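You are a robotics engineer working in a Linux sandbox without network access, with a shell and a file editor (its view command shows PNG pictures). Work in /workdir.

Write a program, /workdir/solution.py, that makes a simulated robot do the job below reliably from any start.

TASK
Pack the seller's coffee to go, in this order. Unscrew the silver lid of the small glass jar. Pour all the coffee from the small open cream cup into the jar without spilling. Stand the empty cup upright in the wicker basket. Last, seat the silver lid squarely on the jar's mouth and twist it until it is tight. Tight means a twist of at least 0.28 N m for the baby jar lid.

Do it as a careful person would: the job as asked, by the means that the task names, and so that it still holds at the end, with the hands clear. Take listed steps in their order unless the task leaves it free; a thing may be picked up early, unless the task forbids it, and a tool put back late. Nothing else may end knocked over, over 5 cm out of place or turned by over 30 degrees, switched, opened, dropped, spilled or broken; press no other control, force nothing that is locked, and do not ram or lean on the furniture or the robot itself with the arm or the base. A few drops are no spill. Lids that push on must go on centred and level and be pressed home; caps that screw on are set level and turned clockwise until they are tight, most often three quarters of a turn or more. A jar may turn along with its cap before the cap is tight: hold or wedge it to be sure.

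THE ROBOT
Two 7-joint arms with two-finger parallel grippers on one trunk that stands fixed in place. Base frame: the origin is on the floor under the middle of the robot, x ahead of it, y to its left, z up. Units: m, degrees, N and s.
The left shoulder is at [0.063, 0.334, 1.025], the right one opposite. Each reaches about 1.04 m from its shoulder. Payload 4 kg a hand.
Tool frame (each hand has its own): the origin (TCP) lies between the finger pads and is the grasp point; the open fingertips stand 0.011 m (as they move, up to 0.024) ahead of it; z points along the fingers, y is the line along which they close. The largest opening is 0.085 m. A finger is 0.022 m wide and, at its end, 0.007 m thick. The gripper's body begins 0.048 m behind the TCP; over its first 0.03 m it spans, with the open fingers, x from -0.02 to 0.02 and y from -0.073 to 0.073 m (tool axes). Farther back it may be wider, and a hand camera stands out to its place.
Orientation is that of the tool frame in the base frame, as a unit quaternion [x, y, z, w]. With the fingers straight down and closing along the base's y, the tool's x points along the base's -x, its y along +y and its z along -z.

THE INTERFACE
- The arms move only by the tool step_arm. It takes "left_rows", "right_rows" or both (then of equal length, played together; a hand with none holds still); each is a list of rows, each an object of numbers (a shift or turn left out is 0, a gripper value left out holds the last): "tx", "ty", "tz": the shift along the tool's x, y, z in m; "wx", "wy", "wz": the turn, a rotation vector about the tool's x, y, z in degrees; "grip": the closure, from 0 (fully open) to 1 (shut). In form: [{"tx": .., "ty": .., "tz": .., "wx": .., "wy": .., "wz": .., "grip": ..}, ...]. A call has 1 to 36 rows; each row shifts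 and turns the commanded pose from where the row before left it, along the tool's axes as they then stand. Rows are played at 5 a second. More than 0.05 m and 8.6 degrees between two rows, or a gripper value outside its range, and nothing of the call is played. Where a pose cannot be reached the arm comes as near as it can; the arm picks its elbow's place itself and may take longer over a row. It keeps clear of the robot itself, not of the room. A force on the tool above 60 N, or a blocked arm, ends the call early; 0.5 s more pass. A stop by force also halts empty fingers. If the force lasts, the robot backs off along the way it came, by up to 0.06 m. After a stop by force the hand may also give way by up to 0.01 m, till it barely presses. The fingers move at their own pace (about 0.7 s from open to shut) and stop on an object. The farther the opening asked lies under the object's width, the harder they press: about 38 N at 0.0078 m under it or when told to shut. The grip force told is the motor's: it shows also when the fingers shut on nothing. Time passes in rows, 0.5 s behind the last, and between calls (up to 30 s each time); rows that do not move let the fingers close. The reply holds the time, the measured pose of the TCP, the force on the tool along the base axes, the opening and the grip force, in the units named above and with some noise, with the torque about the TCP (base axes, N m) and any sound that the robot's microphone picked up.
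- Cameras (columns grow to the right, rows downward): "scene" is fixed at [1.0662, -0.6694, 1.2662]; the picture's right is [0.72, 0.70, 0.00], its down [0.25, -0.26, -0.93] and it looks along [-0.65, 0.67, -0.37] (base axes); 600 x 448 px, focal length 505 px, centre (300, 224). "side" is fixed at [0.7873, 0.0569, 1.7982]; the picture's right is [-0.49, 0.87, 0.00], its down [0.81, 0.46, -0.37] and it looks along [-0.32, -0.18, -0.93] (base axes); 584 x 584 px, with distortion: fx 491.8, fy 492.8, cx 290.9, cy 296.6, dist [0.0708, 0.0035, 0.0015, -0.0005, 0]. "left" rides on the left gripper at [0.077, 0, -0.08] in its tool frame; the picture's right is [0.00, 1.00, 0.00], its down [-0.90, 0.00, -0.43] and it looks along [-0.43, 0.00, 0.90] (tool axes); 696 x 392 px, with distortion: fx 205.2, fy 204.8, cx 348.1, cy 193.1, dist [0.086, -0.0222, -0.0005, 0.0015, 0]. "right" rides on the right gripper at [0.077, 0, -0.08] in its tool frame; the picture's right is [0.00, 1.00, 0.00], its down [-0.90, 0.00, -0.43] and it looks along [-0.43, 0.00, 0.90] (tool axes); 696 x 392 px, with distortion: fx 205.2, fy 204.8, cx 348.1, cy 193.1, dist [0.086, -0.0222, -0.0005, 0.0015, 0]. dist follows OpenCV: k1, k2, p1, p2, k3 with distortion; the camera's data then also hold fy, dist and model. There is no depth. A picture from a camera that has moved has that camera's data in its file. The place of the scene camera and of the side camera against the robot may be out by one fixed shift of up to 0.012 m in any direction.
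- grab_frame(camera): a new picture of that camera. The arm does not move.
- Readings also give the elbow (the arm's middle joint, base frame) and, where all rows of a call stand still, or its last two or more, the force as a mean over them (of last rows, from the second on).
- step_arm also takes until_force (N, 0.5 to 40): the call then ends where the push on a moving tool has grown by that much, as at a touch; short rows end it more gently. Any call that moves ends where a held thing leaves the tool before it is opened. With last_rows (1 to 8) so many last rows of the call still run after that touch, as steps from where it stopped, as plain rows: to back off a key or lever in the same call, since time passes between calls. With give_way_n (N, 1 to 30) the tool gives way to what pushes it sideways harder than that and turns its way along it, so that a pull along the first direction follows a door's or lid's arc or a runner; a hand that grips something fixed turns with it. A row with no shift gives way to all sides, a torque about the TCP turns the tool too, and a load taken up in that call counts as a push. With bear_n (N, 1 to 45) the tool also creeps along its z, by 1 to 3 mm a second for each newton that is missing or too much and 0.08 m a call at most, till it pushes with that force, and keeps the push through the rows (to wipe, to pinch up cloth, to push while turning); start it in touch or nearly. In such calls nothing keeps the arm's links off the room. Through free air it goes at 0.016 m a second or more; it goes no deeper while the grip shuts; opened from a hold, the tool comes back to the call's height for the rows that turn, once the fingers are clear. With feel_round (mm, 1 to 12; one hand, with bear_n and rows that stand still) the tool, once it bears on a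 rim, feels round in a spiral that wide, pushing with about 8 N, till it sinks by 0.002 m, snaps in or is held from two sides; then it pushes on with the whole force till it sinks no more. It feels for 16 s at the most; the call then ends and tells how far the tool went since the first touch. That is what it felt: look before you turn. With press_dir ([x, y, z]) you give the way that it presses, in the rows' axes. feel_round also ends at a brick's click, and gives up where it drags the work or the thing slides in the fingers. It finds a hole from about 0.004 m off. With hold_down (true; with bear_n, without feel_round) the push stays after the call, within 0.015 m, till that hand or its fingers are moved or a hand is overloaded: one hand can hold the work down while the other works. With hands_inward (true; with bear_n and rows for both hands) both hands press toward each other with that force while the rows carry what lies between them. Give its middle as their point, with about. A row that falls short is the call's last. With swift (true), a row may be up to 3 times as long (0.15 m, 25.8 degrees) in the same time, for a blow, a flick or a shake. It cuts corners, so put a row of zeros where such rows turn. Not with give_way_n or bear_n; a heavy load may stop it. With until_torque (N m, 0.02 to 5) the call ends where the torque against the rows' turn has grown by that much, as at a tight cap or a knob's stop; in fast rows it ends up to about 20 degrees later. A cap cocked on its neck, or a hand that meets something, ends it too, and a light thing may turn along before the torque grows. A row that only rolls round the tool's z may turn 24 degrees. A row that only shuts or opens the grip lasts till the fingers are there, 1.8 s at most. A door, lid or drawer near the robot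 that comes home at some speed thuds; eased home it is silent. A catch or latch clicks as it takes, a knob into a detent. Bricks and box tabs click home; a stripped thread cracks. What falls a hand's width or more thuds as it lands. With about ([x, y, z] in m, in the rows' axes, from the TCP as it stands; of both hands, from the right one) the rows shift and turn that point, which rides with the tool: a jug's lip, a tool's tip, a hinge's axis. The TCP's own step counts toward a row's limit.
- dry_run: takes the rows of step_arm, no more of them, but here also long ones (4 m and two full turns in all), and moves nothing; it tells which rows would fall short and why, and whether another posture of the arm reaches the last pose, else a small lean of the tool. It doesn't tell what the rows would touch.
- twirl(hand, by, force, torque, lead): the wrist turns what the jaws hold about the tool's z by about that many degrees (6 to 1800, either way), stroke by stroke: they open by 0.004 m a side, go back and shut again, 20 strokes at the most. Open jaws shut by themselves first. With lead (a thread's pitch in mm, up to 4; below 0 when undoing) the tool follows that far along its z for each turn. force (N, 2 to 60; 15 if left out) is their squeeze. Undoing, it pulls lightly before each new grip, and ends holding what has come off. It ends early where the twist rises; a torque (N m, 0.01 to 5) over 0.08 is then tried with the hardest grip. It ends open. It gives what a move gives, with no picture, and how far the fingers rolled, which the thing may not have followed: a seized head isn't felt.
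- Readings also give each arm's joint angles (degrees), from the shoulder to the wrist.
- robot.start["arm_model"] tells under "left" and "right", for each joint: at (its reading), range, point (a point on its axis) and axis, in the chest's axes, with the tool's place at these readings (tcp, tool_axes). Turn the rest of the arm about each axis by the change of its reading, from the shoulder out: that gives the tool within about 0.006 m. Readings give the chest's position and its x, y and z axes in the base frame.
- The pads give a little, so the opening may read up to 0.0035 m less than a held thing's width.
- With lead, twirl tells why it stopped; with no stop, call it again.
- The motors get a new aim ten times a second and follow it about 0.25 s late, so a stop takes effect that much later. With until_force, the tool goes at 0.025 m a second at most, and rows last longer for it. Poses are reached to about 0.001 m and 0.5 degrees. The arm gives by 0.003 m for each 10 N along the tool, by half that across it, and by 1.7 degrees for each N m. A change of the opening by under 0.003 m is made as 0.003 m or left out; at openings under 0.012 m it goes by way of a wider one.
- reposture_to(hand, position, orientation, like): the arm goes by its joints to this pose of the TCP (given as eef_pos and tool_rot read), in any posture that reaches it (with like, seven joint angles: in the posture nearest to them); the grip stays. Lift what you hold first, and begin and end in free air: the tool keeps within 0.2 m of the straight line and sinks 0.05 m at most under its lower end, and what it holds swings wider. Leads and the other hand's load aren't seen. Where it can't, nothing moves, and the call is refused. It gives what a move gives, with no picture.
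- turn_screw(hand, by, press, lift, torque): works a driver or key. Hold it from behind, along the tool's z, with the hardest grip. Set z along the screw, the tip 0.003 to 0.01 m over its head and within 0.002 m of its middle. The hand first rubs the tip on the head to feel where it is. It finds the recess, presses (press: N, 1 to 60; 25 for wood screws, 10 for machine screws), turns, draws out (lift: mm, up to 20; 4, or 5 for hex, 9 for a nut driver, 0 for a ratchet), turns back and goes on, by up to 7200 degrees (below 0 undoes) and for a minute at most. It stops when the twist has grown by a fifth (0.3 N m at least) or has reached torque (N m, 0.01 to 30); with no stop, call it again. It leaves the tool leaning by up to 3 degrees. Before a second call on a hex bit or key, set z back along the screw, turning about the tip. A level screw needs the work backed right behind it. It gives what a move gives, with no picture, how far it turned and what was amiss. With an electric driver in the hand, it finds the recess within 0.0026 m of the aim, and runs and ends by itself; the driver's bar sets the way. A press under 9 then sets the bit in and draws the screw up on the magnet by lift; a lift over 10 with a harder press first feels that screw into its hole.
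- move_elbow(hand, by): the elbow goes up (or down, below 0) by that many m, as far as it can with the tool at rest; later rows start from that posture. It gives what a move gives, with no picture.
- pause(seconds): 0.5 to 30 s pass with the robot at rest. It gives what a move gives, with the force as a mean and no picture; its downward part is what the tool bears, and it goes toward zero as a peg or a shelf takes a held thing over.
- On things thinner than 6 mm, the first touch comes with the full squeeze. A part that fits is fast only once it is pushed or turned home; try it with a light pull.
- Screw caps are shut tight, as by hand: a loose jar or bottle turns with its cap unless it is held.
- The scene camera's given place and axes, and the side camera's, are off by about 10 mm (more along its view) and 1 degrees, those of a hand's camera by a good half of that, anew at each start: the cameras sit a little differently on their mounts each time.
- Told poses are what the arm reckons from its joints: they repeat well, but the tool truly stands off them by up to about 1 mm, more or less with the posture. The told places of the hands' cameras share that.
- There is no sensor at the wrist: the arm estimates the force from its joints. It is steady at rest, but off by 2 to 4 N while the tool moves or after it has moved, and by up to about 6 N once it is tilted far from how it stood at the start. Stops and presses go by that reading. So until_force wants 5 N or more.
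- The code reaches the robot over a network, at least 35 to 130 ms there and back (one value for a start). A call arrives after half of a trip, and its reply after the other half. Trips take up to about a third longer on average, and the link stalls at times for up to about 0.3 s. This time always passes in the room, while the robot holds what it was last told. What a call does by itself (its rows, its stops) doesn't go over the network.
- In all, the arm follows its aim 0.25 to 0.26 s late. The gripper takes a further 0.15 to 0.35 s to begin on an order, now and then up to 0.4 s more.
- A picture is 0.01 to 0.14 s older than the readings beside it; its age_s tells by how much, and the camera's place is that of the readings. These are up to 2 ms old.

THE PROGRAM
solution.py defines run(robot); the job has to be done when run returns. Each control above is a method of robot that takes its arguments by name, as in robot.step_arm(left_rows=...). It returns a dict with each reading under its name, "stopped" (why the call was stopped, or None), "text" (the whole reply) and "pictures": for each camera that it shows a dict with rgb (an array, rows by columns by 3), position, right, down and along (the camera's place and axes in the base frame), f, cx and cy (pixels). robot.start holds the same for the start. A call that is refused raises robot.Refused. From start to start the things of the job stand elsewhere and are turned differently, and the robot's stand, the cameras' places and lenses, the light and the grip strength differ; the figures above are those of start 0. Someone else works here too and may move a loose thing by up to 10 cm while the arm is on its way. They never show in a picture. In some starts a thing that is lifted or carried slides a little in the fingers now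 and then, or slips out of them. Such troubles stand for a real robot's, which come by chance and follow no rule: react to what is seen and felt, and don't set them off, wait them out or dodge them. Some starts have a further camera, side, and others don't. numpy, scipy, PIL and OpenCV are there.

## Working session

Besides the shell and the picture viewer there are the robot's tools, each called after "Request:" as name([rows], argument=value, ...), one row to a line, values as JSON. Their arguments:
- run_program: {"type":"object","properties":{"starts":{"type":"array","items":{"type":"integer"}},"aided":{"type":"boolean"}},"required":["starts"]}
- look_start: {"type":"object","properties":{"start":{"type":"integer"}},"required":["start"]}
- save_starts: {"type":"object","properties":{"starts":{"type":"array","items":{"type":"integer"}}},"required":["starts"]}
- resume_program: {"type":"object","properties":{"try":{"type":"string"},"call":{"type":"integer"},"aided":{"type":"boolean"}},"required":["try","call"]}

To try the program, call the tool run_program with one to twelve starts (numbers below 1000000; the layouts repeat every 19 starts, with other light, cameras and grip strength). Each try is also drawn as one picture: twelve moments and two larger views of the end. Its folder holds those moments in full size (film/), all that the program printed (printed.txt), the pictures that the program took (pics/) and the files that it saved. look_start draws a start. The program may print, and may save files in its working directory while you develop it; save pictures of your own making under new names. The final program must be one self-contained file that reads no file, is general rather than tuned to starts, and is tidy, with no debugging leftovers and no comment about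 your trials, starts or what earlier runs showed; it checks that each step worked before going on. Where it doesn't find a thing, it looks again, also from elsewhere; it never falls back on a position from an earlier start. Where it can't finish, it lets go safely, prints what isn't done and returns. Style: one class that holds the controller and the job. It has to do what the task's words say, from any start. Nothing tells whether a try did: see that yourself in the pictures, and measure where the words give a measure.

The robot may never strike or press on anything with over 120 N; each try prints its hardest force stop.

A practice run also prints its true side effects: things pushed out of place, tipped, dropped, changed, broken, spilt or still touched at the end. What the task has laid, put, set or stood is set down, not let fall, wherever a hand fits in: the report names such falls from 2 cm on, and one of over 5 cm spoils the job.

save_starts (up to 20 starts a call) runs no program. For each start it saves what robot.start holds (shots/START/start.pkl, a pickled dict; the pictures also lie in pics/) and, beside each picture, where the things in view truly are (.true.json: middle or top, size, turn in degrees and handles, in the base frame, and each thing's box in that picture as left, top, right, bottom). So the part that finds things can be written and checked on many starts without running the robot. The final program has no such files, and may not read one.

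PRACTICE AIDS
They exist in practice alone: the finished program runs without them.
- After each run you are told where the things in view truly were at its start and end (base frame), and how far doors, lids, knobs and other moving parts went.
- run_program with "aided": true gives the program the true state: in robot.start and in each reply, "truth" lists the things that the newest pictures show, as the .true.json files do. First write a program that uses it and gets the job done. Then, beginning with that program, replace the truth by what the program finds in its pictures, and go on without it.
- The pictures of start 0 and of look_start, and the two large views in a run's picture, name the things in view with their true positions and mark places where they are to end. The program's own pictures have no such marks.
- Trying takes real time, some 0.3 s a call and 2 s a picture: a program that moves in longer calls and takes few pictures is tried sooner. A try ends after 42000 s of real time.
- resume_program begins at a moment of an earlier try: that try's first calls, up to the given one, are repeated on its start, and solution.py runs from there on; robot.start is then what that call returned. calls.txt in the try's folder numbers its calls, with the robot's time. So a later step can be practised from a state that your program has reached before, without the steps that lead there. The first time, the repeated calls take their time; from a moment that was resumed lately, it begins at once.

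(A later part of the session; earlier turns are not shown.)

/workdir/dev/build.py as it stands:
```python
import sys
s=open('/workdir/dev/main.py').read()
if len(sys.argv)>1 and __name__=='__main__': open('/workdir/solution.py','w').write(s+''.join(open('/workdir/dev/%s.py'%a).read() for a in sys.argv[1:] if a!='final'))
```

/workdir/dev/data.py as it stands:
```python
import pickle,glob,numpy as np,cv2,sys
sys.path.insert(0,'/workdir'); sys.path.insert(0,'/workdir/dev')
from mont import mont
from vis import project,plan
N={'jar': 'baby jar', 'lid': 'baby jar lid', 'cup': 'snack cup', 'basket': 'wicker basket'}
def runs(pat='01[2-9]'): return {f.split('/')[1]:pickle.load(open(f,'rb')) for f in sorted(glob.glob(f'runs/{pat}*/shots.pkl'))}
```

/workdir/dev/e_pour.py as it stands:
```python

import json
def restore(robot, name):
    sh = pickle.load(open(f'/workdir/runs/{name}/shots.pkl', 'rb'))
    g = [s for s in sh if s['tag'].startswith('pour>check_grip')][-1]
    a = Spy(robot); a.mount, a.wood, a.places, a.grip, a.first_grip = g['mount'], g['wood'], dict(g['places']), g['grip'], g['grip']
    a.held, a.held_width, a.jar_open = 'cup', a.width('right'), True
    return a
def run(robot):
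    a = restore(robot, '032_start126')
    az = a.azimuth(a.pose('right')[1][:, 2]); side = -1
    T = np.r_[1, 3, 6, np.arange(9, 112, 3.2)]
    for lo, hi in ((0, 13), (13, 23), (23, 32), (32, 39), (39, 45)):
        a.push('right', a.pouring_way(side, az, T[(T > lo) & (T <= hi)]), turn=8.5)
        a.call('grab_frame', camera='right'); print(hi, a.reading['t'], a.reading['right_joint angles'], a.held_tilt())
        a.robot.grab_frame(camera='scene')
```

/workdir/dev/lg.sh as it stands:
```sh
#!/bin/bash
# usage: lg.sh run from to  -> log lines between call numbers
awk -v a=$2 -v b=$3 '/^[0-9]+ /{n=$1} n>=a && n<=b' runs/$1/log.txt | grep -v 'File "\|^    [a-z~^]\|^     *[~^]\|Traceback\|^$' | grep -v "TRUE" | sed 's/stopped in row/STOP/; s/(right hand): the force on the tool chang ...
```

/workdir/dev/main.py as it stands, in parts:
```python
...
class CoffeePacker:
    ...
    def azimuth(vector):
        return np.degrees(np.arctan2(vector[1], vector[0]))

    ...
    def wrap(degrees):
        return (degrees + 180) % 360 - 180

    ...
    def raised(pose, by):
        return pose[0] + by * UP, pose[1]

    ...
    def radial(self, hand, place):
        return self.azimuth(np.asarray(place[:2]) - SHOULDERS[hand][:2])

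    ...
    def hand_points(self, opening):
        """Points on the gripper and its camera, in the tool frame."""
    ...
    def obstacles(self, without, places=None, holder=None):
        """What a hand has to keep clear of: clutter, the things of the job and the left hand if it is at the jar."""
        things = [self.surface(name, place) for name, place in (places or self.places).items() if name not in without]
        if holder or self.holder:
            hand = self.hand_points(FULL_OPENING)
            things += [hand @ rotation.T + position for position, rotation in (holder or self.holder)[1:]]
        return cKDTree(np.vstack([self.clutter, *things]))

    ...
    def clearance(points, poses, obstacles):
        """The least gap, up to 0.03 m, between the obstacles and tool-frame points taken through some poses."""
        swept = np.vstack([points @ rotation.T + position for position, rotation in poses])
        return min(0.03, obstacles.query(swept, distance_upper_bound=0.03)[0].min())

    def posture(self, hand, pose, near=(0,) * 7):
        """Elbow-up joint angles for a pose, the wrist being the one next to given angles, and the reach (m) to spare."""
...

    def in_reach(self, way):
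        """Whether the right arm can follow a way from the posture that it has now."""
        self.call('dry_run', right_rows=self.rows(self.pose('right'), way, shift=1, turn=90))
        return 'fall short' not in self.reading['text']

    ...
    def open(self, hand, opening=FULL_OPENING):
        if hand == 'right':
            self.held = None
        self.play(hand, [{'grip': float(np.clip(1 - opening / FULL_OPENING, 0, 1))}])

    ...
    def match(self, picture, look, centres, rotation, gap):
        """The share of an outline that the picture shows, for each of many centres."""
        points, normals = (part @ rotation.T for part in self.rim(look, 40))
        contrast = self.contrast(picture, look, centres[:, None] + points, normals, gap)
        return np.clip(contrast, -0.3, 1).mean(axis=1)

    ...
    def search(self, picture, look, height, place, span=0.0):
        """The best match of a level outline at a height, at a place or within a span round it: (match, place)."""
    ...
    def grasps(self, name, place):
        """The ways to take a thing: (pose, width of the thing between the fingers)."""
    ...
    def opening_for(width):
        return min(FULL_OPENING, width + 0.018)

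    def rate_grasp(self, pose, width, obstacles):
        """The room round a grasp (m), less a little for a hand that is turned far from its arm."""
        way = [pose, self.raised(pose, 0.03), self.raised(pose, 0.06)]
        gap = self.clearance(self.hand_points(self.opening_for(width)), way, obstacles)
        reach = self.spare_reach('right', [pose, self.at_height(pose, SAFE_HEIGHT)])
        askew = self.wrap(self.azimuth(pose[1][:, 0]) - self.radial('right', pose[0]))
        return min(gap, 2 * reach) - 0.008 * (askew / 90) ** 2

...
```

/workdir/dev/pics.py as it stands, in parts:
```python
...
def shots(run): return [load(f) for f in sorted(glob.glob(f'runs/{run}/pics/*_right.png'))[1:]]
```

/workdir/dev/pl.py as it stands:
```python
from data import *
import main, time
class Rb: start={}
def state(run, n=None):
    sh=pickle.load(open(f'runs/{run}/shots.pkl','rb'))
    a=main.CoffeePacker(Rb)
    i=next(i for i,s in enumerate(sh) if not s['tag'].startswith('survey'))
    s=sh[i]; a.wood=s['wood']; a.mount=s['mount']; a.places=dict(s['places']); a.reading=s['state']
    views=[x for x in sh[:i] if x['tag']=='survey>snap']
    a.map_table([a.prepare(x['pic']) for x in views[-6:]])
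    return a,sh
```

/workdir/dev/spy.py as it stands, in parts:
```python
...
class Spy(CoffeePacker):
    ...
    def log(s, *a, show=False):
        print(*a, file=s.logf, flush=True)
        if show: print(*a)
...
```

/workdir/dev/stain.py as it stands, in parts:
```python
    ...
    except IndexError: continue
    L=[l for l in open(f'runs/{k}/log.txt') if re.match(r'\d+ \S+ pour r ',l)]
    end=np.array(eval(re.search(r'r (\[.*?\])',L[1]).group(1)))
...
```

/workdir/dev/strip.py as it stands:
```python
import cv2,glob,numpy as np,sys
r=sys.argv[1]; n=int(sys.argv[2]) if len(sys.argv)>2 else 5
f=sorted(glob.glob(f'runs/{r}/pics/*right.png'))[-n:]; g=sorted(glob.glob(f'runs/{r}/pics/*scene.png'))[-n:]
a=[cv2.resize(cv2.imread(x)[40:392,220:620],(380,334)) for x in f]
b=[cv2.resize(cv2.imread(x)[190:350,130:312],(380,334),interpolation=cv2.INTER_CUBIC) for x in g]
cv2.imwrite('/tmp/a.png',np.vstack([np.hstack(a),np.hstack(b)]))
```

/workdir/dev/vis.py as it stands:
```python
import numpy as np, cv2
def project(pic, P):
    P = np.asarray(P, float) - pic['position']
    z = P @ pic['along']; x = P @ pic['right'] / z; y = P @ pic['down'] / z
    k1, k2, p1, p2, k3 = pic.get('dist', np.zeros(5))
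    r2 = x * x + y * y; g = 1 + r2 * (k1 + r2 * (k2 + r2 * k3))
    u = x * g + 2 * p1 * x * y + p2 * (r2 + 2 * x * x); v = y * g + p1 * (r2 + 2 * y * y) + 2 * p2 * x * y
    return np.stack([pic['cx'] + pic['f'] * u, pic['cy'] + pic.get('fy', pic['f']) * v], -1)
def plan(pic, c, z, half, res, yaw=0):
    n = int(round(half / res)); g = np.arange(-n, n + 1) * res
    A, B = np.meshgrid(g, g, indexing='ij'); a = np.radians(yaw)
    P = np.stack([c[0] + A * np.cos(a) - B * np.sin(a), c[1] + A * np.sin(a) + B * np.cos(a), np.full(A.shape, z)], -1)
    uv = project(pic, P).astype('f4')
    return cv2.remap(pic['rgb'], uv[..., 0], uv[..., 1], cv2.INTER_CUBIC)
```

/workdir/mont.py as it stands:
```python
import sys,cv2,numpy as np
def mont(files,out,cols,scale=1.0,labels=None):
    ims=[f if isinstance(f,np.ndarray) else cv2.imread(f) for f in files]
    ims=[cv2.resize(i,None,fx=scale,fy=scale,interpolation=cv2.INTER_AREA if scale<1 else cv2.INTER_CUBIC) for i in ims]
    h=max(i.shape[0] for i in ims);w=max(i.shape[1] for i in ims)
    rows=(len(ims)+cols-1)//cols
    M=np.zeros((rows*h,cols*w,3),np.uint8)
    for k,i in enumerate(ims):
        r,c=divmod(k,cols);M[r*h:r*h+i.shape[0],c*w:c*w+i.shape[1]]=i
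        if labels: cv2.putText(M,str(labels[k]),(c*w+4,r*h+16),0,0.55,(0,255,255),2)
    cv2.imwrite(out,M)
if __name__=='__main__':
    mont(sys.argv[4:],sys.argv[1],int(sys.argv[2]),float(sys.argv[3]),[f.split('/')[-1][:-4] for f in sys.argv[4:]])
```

View /tmp/a.png

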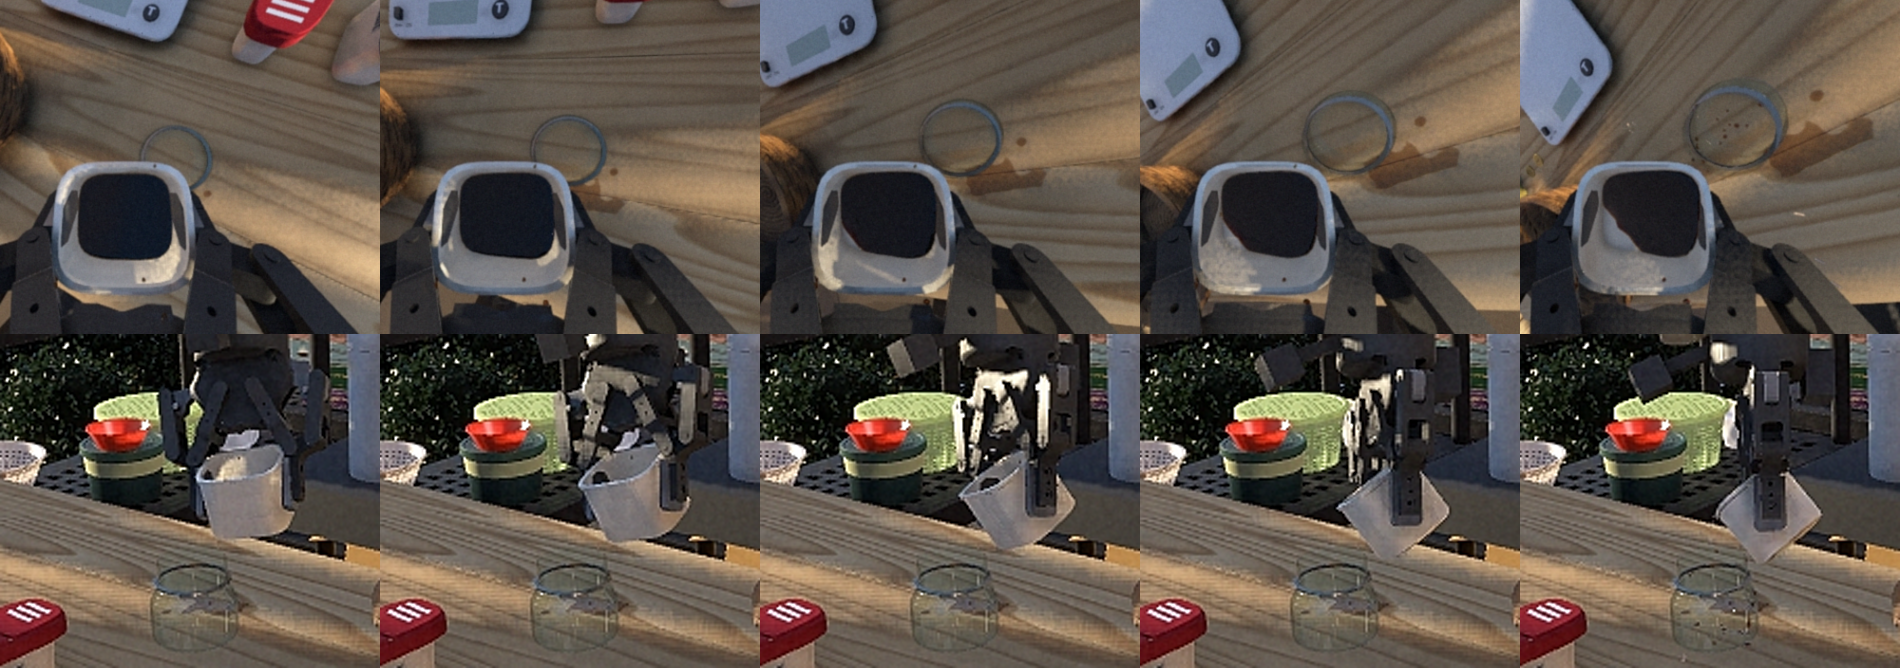

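```bash
cd /workdir; sed -i 's/for lo, hi in (.*/for lo, hi in ((0, 0), (0, 1), (1, 3), (3, 9), (9, 23)):/' dev/e_pour.py; python3 dev/build.py spy e_pour
```

```text
(no output)
```

Request:
resume_program(try="032_start126", call=82)

```text
start 126: the program ran to its end; ended at 172 s after 14 calls; force stops 0; side effects: red cup is still touched; picture: runs/035_start126/film.png
truly, at the start (base frame, m): baby jar middle [0.63, -0.15, 0.831], turned 180.0 degrees; snack cup middle [0.618, -0.372, 0.826], turned -74.0 degrees; wicker basket top [0.6, 0.139, 0.807], turned 92.0 degrees; wicker basket middle [0.6, 0.139, 0.841], turned 92.0 degrees; baby jar lid middle [0.63, -0.15, 0.858], turned 180.0 degrees
truly, at the end (base frame, m): baby jar middle [0.63, -0.151, 0.831], turned -180.0 degrees; snack cup middle [0.592, -0.118, 0.909], turned -84.0 degrees; wicker basket top [0.6, 0.139, 0.807], turned 92.0 degrees; pepper-labeled shaker flap middle [0.766, -0.178, 0.865], turned to -0.0 degrees (shut 0.0, open 120.0); kitchen scale tare button middle [0.764, -0.07, 0.819], slid to -0.0 (shut 0.0, open 0.002); pepper-labeled shaker top middle [0.79, -0.18, 0.858], turned 175.0 degrees; pepper-labeled shaker middle [0.79, -0.18, 0.83], turned 175.0 degrees; salt-labeled shaker flap middle [0.77, -0.267, 0.865], turned to -0.0 degrees (shut 0.0, open 120.0); salt-labeled shaker top middle [0.79, -0.265, 0.858], turned -176.0 degrees; scale power switch middle [0.764, 0.052, 0.822], slid to 0.0 (shut 0.0, open 0.008); salt-labeled shaker middle [0.79, -0.265, 0.83], turned -176.0 degrees; wicker basket middle [0.6, 0.139, 0.841], turned 92.0 degrees; kitchen scale middle [0.85, -0.015, 0.809], turned -90.0 degrees; coin middle [0.76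, 0.15, 0.801], turned 180.0 degrees; coin middle [0.76, 0.195, 0.801], turned -110.0 degrees; serving bowl middle [0.81, -0.415, 0.83], turned 180.0 degrees
truly, parts that move: pepper-labeled shaker flap turns from 0 (shut) to 120 (open) degrees: -0 at the start, -0 to -0 on the way, -0 at the end; kitchen scale tare button slides from 0 (shut) to 2 (open) mm: -0 at the start, -0 to -0 on the way, -0 at the end; salt-labeled shaker flap turns from 0 (shut) to 120 (open) degrees: -0 at the start, -0 to -0 on the way, -0 at the end; scale power switch slides from 0 (shut) to 8 (open) mm: 0 at the start, 0 to 0 on the way, 0 at the end
0 167.5 [-10.0, 30.8, -27.3, 116.3, -94.8, 4.2, 122.0] 1.19404248830303
1 168.6 [-19.8, 35.5, -43.3, 114.8, -108.6, -7.1, 137.3] 1.235491890446581
3 169.5 [-21.6, 36.6, -48.1, 113.2, -112.3, -12.1, 138.8] 2.814749753208689
9 170.8 [-22.3, 39.0, -53.5, 109.4, -120.7, -21.4, 138.1] 9.357024511048271
23 172.3 [-16.7, 40.0, -52.5, 101.2, -131.6, -31.7, 124.5] 21.538705441445295
```

```bash
cd /workdir; python3 dev/strip.py $(ls runs | tail -1)
```

```text
(no output)
```

View /tmp/a.png

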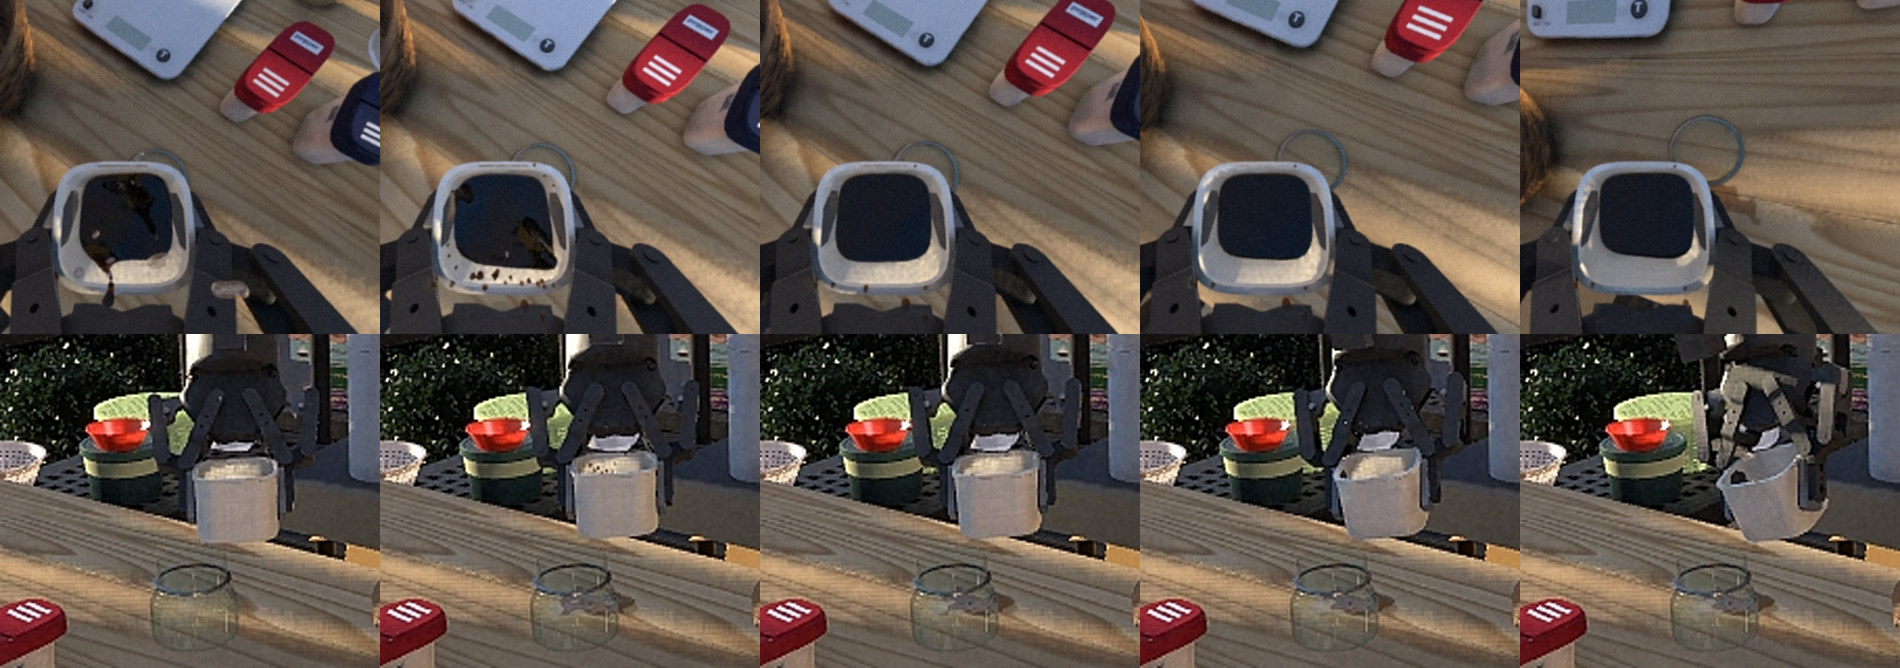

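```bash
cd /workdir
python3 - <<'E'
import sys,re; sys.path.insert(0,'dev')
from data import *
ims=[]
for pat in ('032','025','020','018'):
  for k,sh in runs(pat).items():
    L=[l for l in open(f'runs/{k}/log.txt') if re.match(r'\d+ \S+ pour\S* r ',l)]
    i0=next(i for i,l in enumerate(L) if 'shut_on' in l); i1=next(i for i,l in enumerate(L) if ' pour r' in l)
    Q=[eval(re.search(r'q (\[.*?\])',l).group(1)) for l in L[i0:i1] if 'in_reach' not in l]
    print(k[-3:], ' | '.join('%d,%d,%d'%(q[2],q[4],q[5]) for q in Q))
    for s in [s for s in sh if s['tag'].startswith('pour') and s['held']=='cup' and s['full']][1:3]:
        im=s['pic']['rgb'][180:350,270:430]
        ims.append(cv2.putText(np.clip(im*1.3,0,255).astype(np.uint8),k[-3:]+' '+str(s['n']),(5,14),0,.45,(255,255,0),1))
while len(ims)%12: ims.append(ims[0]*0)
cv2.imwrite('/tmp/a.png',np.vstack([np.hstack(ims[i:i+12]) for i in range(0,len(ims),12)])[...,::-1])
E
```

```text
114 17,-1,-4 | 18,0,9 | 64,-6,17 | 35,46,23 | 37,47,23 | 23,57,28 | 22,55,28 | 23,56,24 | 21,54,21
124 -5,-4,-22 | -3,-5,-5 | 65,-29,33 | 26,28,33 | 31,32,26 | 28,30,24 | 24,28,23
125 -7,129,30 | 8,91,16 | 10,86,17 | 11,86,14 | 13,91,11
126 -5,-120,18 | -8,-70,15 | -28,-88,11 | -28,-88,7 | -27,-95,4
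127 7,104,25 | 6,71,27 | -8,68,39 | -6,68,36 | -6,68,34
128 -46,-54,-18 | -9,-65,10 | -31,-68,9 | -26,-64,8 | -5,-53,15
129 -4,-40,63 | -2,-39,71 | -3,-48,51 | -4,-49,48 | -5,-53,44
130 -53,-46,-35 | -44,-70,-13 | -48,-53,1 | -27,-87,12 | -27,-87,12 | -28,-88,7 | -14,-71,10
131 11,94,23 | 5,67,29 | -3,83,20 | -2,82,18 | -7,68,19
132 -16,-52,16 | -6,-46,28 | -20,-54,13 | -17,-53,12 | -9,-49,14
133 17,0,-4 | 18,1,8 | 64,-6,17 | 12,61,32 | 13,62,32 | 14,63,28 | 7,52,27
134 4,109,27 | 6,74,26 | -9,56,54 | -8,58,51 | -7,61,48
105 -5,-4,-21 | -3,-5,-4 | 70,-28,53 | 8,36,55 | 10,46,32 | 9,45,31 | 5,40,31
t76 16,-1,-3 | 18,0,9 | 64,-6,17 | 4,64,34 | 6,65,31 | 7,66,27
t84 -16,-10,-9 | -13,-11,4 | -57,4,18 | -12,-58,32 | -13,-59,28 | -17,-66,24
t85 6,-2,-18 | 9,-2,-1 | 62,-19,50 | 23,23,51 | 25,27,43 | 25,26,41 | 27,28,38
t86 -4,-3,-22 | -3,-4,-4 | 68,-31,31 | 25,35,32 | 25,35,30 | 20,32,30
t97 6,55,43 | 3,48,53 | -2,84,20 | -2,82,19 | -3,81,18
t78 7,55,43 | 2,48,54 | -4,82,21 | -2,82,19 | 0,94,17
t79 -10,-64,30 | -4,-54,40 | -8,-59,34 | -7,-61,30 | -5,-56,29
t80 33,71,0 | 3,59,22 | -2,66,36 | -1,66,32 | -1,69,30
t81 -19,-75,16 | -6,-58,28 | -22,-75,12 | -18,-71,10 | -8,-61,14
t82 -16,-75,19 | -6,-59,30 | -7,-61,18 | -6,-60,16 | -1,-59,18
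t83 -15,-66,21 | -6,-54,32 | -22,-100,15 | -21,-104,13 | -22,-106,9
t84 -14,-9,-8 | -12,-10,6 | -58,5,18 | -53,5,16 | -47,5,15
t85 4,-3,-18 | 8,-4,-2 | 61,-20,30 | 58,-21,29 | 56,-25,28
t86 -5,-4,-22 | -3,-5,-4 | 68,-31,31 | 65,-32,30 | 60,-33,29
t87 -7,128,31 | 6,93,18 | 9,86,18 | 10,87,14 | 9,78,12
t88 -4,-119,18 | -8,-70,15 | -23,-73,13 | -20,-70,10 | -19,-68,8
t91 -3,-40,63 | -1,-39,71 | -2,-49,51 | -3,-49,48 | -5,-50,44
t70 8,104,24 | 6,72,27 | -8,67,40 | -7,68,37 | -7,67,34
t71 -49,-54,-21 | -9,-71,10 | -32,-78,8 | -31,-77,5 | -2,-57,16
t72 43,63,-16 | -3,65,15 | 1,75,19 | -1,70,18 | -1,69,18
t73 -50,-43,-33 | -41,-65,-11 | -41,-55,5 | -33,-54,5 | -32,-53,2
t74 11,94,22 | 4,67,29 | -4,84,21 | -3,83,18 | -3,79,17
t75 -17,-52,16 | -5,-47,28 | -3,-40,23 | -1,-39,22 | 2,-37,25
t76 16,-1,-4 | 17,0,8 | 64,-6,17 | 58,-7,15 | 51,-7,13
t77 4,108,27 | 5,75,27 | -10,57,54 | -8,58,51 | -6,64,48
```

View /tmp/a.png

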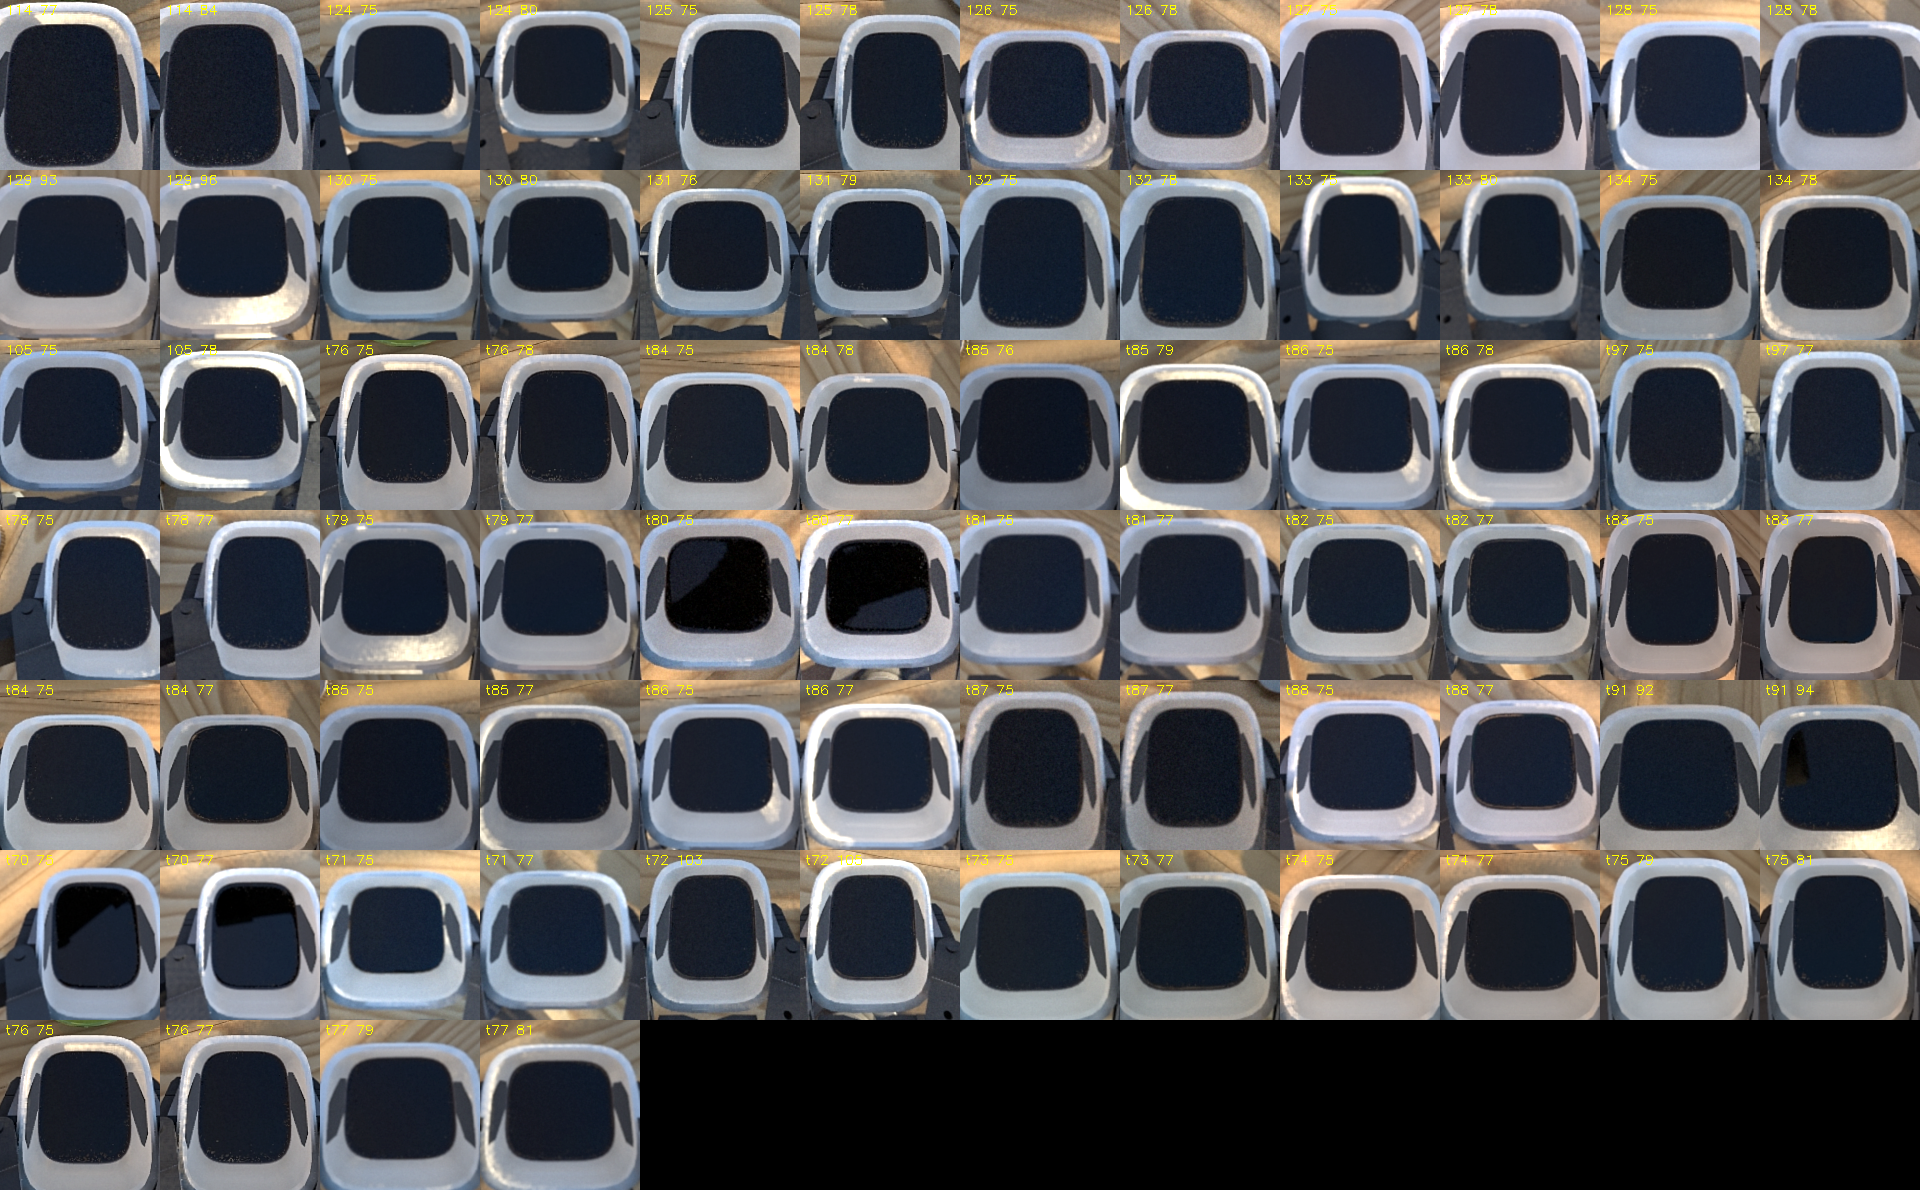

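```bash
cd /workdir; cat > dev/t_sing.py <<'E'
from pl import *
import os
from scipy.spatial.transform import Rotation
seen={}
for d in sorted(os.listdir('runs'),reverse=True):
    if d[:3] in ('032','025','020','018') and os.path.exists(f'runs/{d}/shots.pkl'): seen.setdefault(int(d.split('start')[1])%19,d)
for lay,d in sorted(seen.items()):
    a,sh=state(d)
    s=[s for s in sh if s['tag'].startswith('pour>take>stays')]
    s=[x for x in s if x['held'] is None][-1]; a.places=dict(s['places']); a.jar_open=True
    ob=a.obstacles(['cup']); out=[]
    for pose,w in a.grasps('cup',a.places['cup']):
        ask=a.wrap(a.azimuth(pose[1][:,0])-a.radial('right',pose[0]))
        if abs(ask)>120: continue
        gap=a.clearance(a.hand_points(a.opening_for(w)),[pose,a.raised(pose,.03),a.raised(pose,.06)],ob)
        J=[a.posture('right',a.raised(pose,h)) for h in (0,.03,.06,.085,.12)]
        out.append('ask %4.0f gap %2.0f reach %3.0f J6 %2.0f rate %3.0f'%(ask,gap*1e3,min(j[1] for j in J)*1e3,min(abs(j[0][5]) for j in J),1e3*a.rate_grasp(pose,w,ob)))
    print(lay,d[-3:],np.round(a.places['cup'][:2],2),np.round(a.places['jar'][:2],2),' | '.join(out))
E
python3 dev/t_sing.py
```

```text
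0 133 [ 0.7  -0.38] [ 0.63 -0.15] ask -102 gap  2 reach  17 J6 93 rate  -9 | ask  -12 gap 30 reach  79 J6 10 rate  30 | ask   78 gap  2 reach  72 J6 68 rate  -4
1 134 [ 0.53 -0.41] [ 0.63 -0.1 ] ask   58 gap 30 reach  63 J6 42 rate  27 | ask  -32 gap 30 reach  33 J6 28 rate  29
2 t97 [ 0.49 -0.34] [ 0.63 -0.15] ask  113 gap 30 reach  49 J6 73 rate  17 | ask  -67 gap 30 reach  59 J6 46 rate  26 | ask   23 gap 30 reach  10 J6 23 rate  19
3 t79 [ 0.59 -0.15] [ 0.63 -0.05] ask  -44 gap 11 reach  75 J6 34 rate   9 | ask   46 gap 30 reach  77 J6 36 rate  28
4 t80 [ 0.65 -0.45] [ 0.63 -0.15] ask   66 gap 30 reach 101 J6 54 rate  26 | ask -114 gap 15 reach   5 J6 98 rate  -3 | ask  -24 gap 30 reach  72 J6 20 rate  29
5 t81 [ 0.64 -0.33] [ 0.63 -0.1 ] ask  -57 gap 30 reach 102 J6 45 rate  27 | ask   33 gap 30 reach  72 J6 27 rate  29
6 t82 [ 0.61 -0.19] [ 0.68 -0.05] ask  -55 gap 30 reach  92 J6 42 rate  27 | ask   35 gap 30 reach  69 J6 29 rate  29
7 t83 [ 0.64 -0.2 ] [ 0.63 -0.1 ] ask   36 gap 28 reach  80 J6 29 rate  27 | ask  -54 gap  1 reach 101 J6 43 rate  -1
8 t84 [ 0.67 -0.38] [ 0.63 -0.1 ] ask   97 gap 30 reach  41 J6 83 rate  21 | ask  -83 gap 26 reach  70 J6 69 rate  20 | ask    7 gap 30 reach  65 J6  7 rate  30
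9 t85 [ 0.6  -0.34] [ 0.68 -0.1 ] ask   86 gap 30 reach  75 J6 66 rate  23 | ask  -94 gap 30 reach  63 J6 71 rate  21 | ask   -4 gap 30 reach  39 J6  4 rate  30
10 124 [ 0.58 -0.35] [ 0.68 -0.1 ] ask   90 gap 30 reach  72 J6 66 rate  22 | ask  -90 gap 30 reach  73 J6 66 rate  22 | ask    0 gap 30 reach  30 J6  3 rate  30
11 125 [ 0.49 -0.12] [ 0.63 -0.15] ask  -21 gap 30 reach  24 J6 20 rate  30 | ask   69 gap 30 reach  72 J6 49 rate  25 | ask -111 gap 30 reach  49 J6 77 rate  18
12 126 [ 0.62 -0.37] [ 0.63 -0.15] ask  110 gap 30 reach  32 J6 87 rate  18 | ask  -70 gap 30 reach  95 J6 54 rate  25 | ask   20 gap 30 reach  53 J6 18 rate  30
13 127 [ 0.55 -0.37] [ 0.63 -0.05] ask  -33 gap 30 reach  39 J6 28 rate  29 | ask   57 gap 30 reach  66 J6 42 rate  27
14 128 [ 0.62 -0.4 ] [ 0.63 -0.1 ] ask  105 gap 30 reach  39 J6 83 rate  19 | ask  -75 gap 30 reach  90 J6 59 rate  24 | ask   15 gap 30 reach  52 J6 14 rate  30
15 129 [ 0.63 -0.13] [ 0.63 -0.02] ask  -14 gap 16 reach  69 J6 12 rate  16 | ask   76 gap 30 reach  81 J6 63 rate  24 | ask -104 gap  2 reach  27 J6 89 rate  -8
16 130 [ 0.55 -0.42] [ 0.63 -0.15] ask   97 gap 30 reach  65 J6 70 rate  21 | ask  -83 gap 30 reach  77 J6 60 rate  23 | ask    7 gap 30 reach  26 J6  7 rate  30
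17 131 [ 0.57 -0.39] [ 0.63 -0.15] ask   55 gap 30 reach  72 J6 41 rate  27 | ask  -35 gap 30 reach  49 J6 29 rate  29
18 132 [ 0.72 -0.24] [ 0.68 -0.06] ask   29 gap 30 reach 100 J6 24 rate  29 | ask  119 gap 15 reach -53 J6 117 rate -120 | ask  -61 gap 30 reach 102 J6 54 rate  26
```

```bash
cd /workdir; python3 - <<'E'
import sys,re; sys.path.insert(0,'dev')
from data import *
for pat in ('032','025','020'):
  for k,sh in runs(pat).items():
    out=[]
    for p,s in zip(sh,sh[1:]):
        if 'unscrew>note_grip' in s['tag']:
            out.append('L%.1f R%.1f FL%.0f'%(1e3*(s['state']['left_eef_pos'][2]-p['state']['left_eef_pos'][2]),1e3*(s['state']['right_eef_pos'][2]-.87),s['state']['left_contact_force'][2]-p['state']['left_contact_force'][2]))
    print(k[-3:],' | '.join(out),end=' ;; ')
E
echo; bash dev/lg.sh 032_start131 33 50 200 | grep -v " see"
```

```text
114 L0.0 R17.7 FL-1 | L9.6 R15.5 FL-2 | L9.3 R14.4 FL-2 ;; 124 L0.3 R18.7 FL1 ;; 125 L-0.1 R17.4 FL4 ;; 126 L-0.2 R19.2 FL-0 ;; 127 L0.0 R18.0 FL-0 ;; 128 L0.3 R17.5 FL2 | L8.2 R13.6 FL0 | L8.7 R15.1 FL-0 | L8.3 R13.7 FL1 ;; 129 L-0.3 R17.6 FL-1 ;; 130 L0.3 R19.1 FL-0 ;; 131 L0.0 R18.1 FL0 ;; 132 L-0.2 R17.1 FL-0 | L9.4 R14.1 FL1 | L8.4 R13.9 FL-1 | L9.5 R14.2 FL-1 | L8.5 R14.7 FL-0 ;; 133 L0.0 R18.5 FL0 ;; 134 L0.0 R19.0 FL1 ;; 105 L-0.5 R18.8 FL2 ;; t76 L0.0 R18.1 FL1 ;; t84 L-0.2 R19.3 FL2 ;; t85 L0.0 R18.9 FL-1 ;; t86 L0.0 R17.6 FL-0 ;; t97 L0.0 R18.1 FL0 ;; t78 L0.0 R17.7 FL1 ;; t79 L0.2 R18.0 FL-1 ;; t80 L-0.1 R19.2 FL0 ;; t81 L-0.1 R18.4 FL-0 ;; t82 L-0.1 R17.7 FL-1 ;; t83 L-0.1 R18.4 FL-0 ;; t84 L-0.1 R17.7 FL1 ;; t85 L0.0 R18.2 FL0 ;; t86 L0.1 R19.2 FL0 ;; t87 L0.0 R19.3 FL0 ;; t88 L-0.2 R18.8 FL-1 ;; t91 L0.1 R18.6 FL-0 ;; 
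33 77.6 unscrew>regrip_lid>shut_on r [0.6313, -0.1537, 0.8725] q [25, 48, 17, 67, -14, 67, -58] F [-0.2, 0.6, 1.1] w 0.0573 35.4 
34 81.0 unscrew r [0.631, -0.1528, 0.8734] q [16, 47, -2, 67, 2, 66, 12] F [1.1, 3.6, 3.1] w 0.0573 36.2 
35 83.0 unscrew>regrip_lid>open r [0.6311, -0.1526, 0.8733] q [16, 47, -2, 66, 2, 66, 12] F [-0.8, 1.8, -0.7] w 0.072 0.0 
36 85.7 unscrew>regrip_lid r [0.6309, -0.1554, 0.8703] q [25, 48, 16, 67, -14, 67, -58] F [0.3, 1.1, 0.3] w 0.072 0.0 
37 86.5 unscrew>regrip_lid r [0.6315, -0.1529, 0.8724] q [25, 48, 17, 66, -13, 67, -59] F [-0.1, 0.2, -0.7] w 0.072 0.0 
38 88.4 unscrew>regrip_lid>shut_on r [0.6317, -0.1531, 0.8724] q [25, 48, 17, 66, -13, 67, -58] F [-0.4, 0.5, -0.1] w 0.0573 35.8 
39 91.7 unscrew r [0.6317, -0.1532, 0.8733] q [16, 48, -3, 66, 2, 66, 12] F [-0.4, 1.9, 0.0] w 0.0573 35.4 
40 92.9 unscrew>regrip_lid>open r [0.6312, -0.1548, 0.8747] q [16, 47, -3, 66, 2, 66, 12] F [0.3, -0.7, 0.1] w 0.072 0.1 
41 95.6 unscrew>regrip_lid r [0.6311, -0.1527, 0.8725] q [25, 48, 16, 67, -13, 67, -59] F [-1.5, 1.5, 0.4] w 0.072 0.1 
42 97.5 unscrew>regrip_lid>shut_on r [0.6316, -0.153, 0.8731] q [25, 48, 16, 67, -13, 67, -59] F [-0.8, 1.3, 0.7] w 0.0573 35.7 
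43 101.0 unscrew r [0.6312, -0.1531, 0.874] q [16, 48, -3, 66, 3, 66, 11] F [1.0, 3.3, -0.3] w 0.0573 35.1 
44 102.2 unscrew>regrip_lid>open r [0.631, -0.1539, 0.8747] q [15, 48, -3, 66, 3, 66, 11] F [0.4, 0.9, -0.9] w 0.0725 0.0 
45 105.0 unscrew>regrip_lid r [0.6315, -0.1534, 0.8746] q [24, 48, 16, 66, -13, 68, -59] F [-1.4, 0.1, -1.8] w 0.0725 0.1 
46 106.6 unscrew>regrip_lid>shut_on r [0.6315, -0.1535, 0.8746] q [24, 48, 16, 66, -13, 67, -59] F [0.2, 0.3, -0.2] w 0.0575 35.2 
47 110.0 unscrew r [0.6311, -0.1531, 0.8749] q [15, 47, -4, 66, 3, 66, 11] F [1.6, 2.9, 1.4] w 0.0575 36.0 
48 112.1 unscrew>lid_lifts r [0.6308, -0.1539, 0.8881] q [15, 47, -4, 65, 3, 68, 11] F [-1.9, 0.0, -1.0] w 0.0575 35.7 
50 115.8 unscrew>glide r [0.6317, -0.1538, 0.9201] q [20, 45, 6, 62, -4, 73, -24] F [-0.5, 2.0, -0.1] w 0.0575 35.5 
   in hand lid 51 [0.5 0.  0.5] tilt 1.7
```

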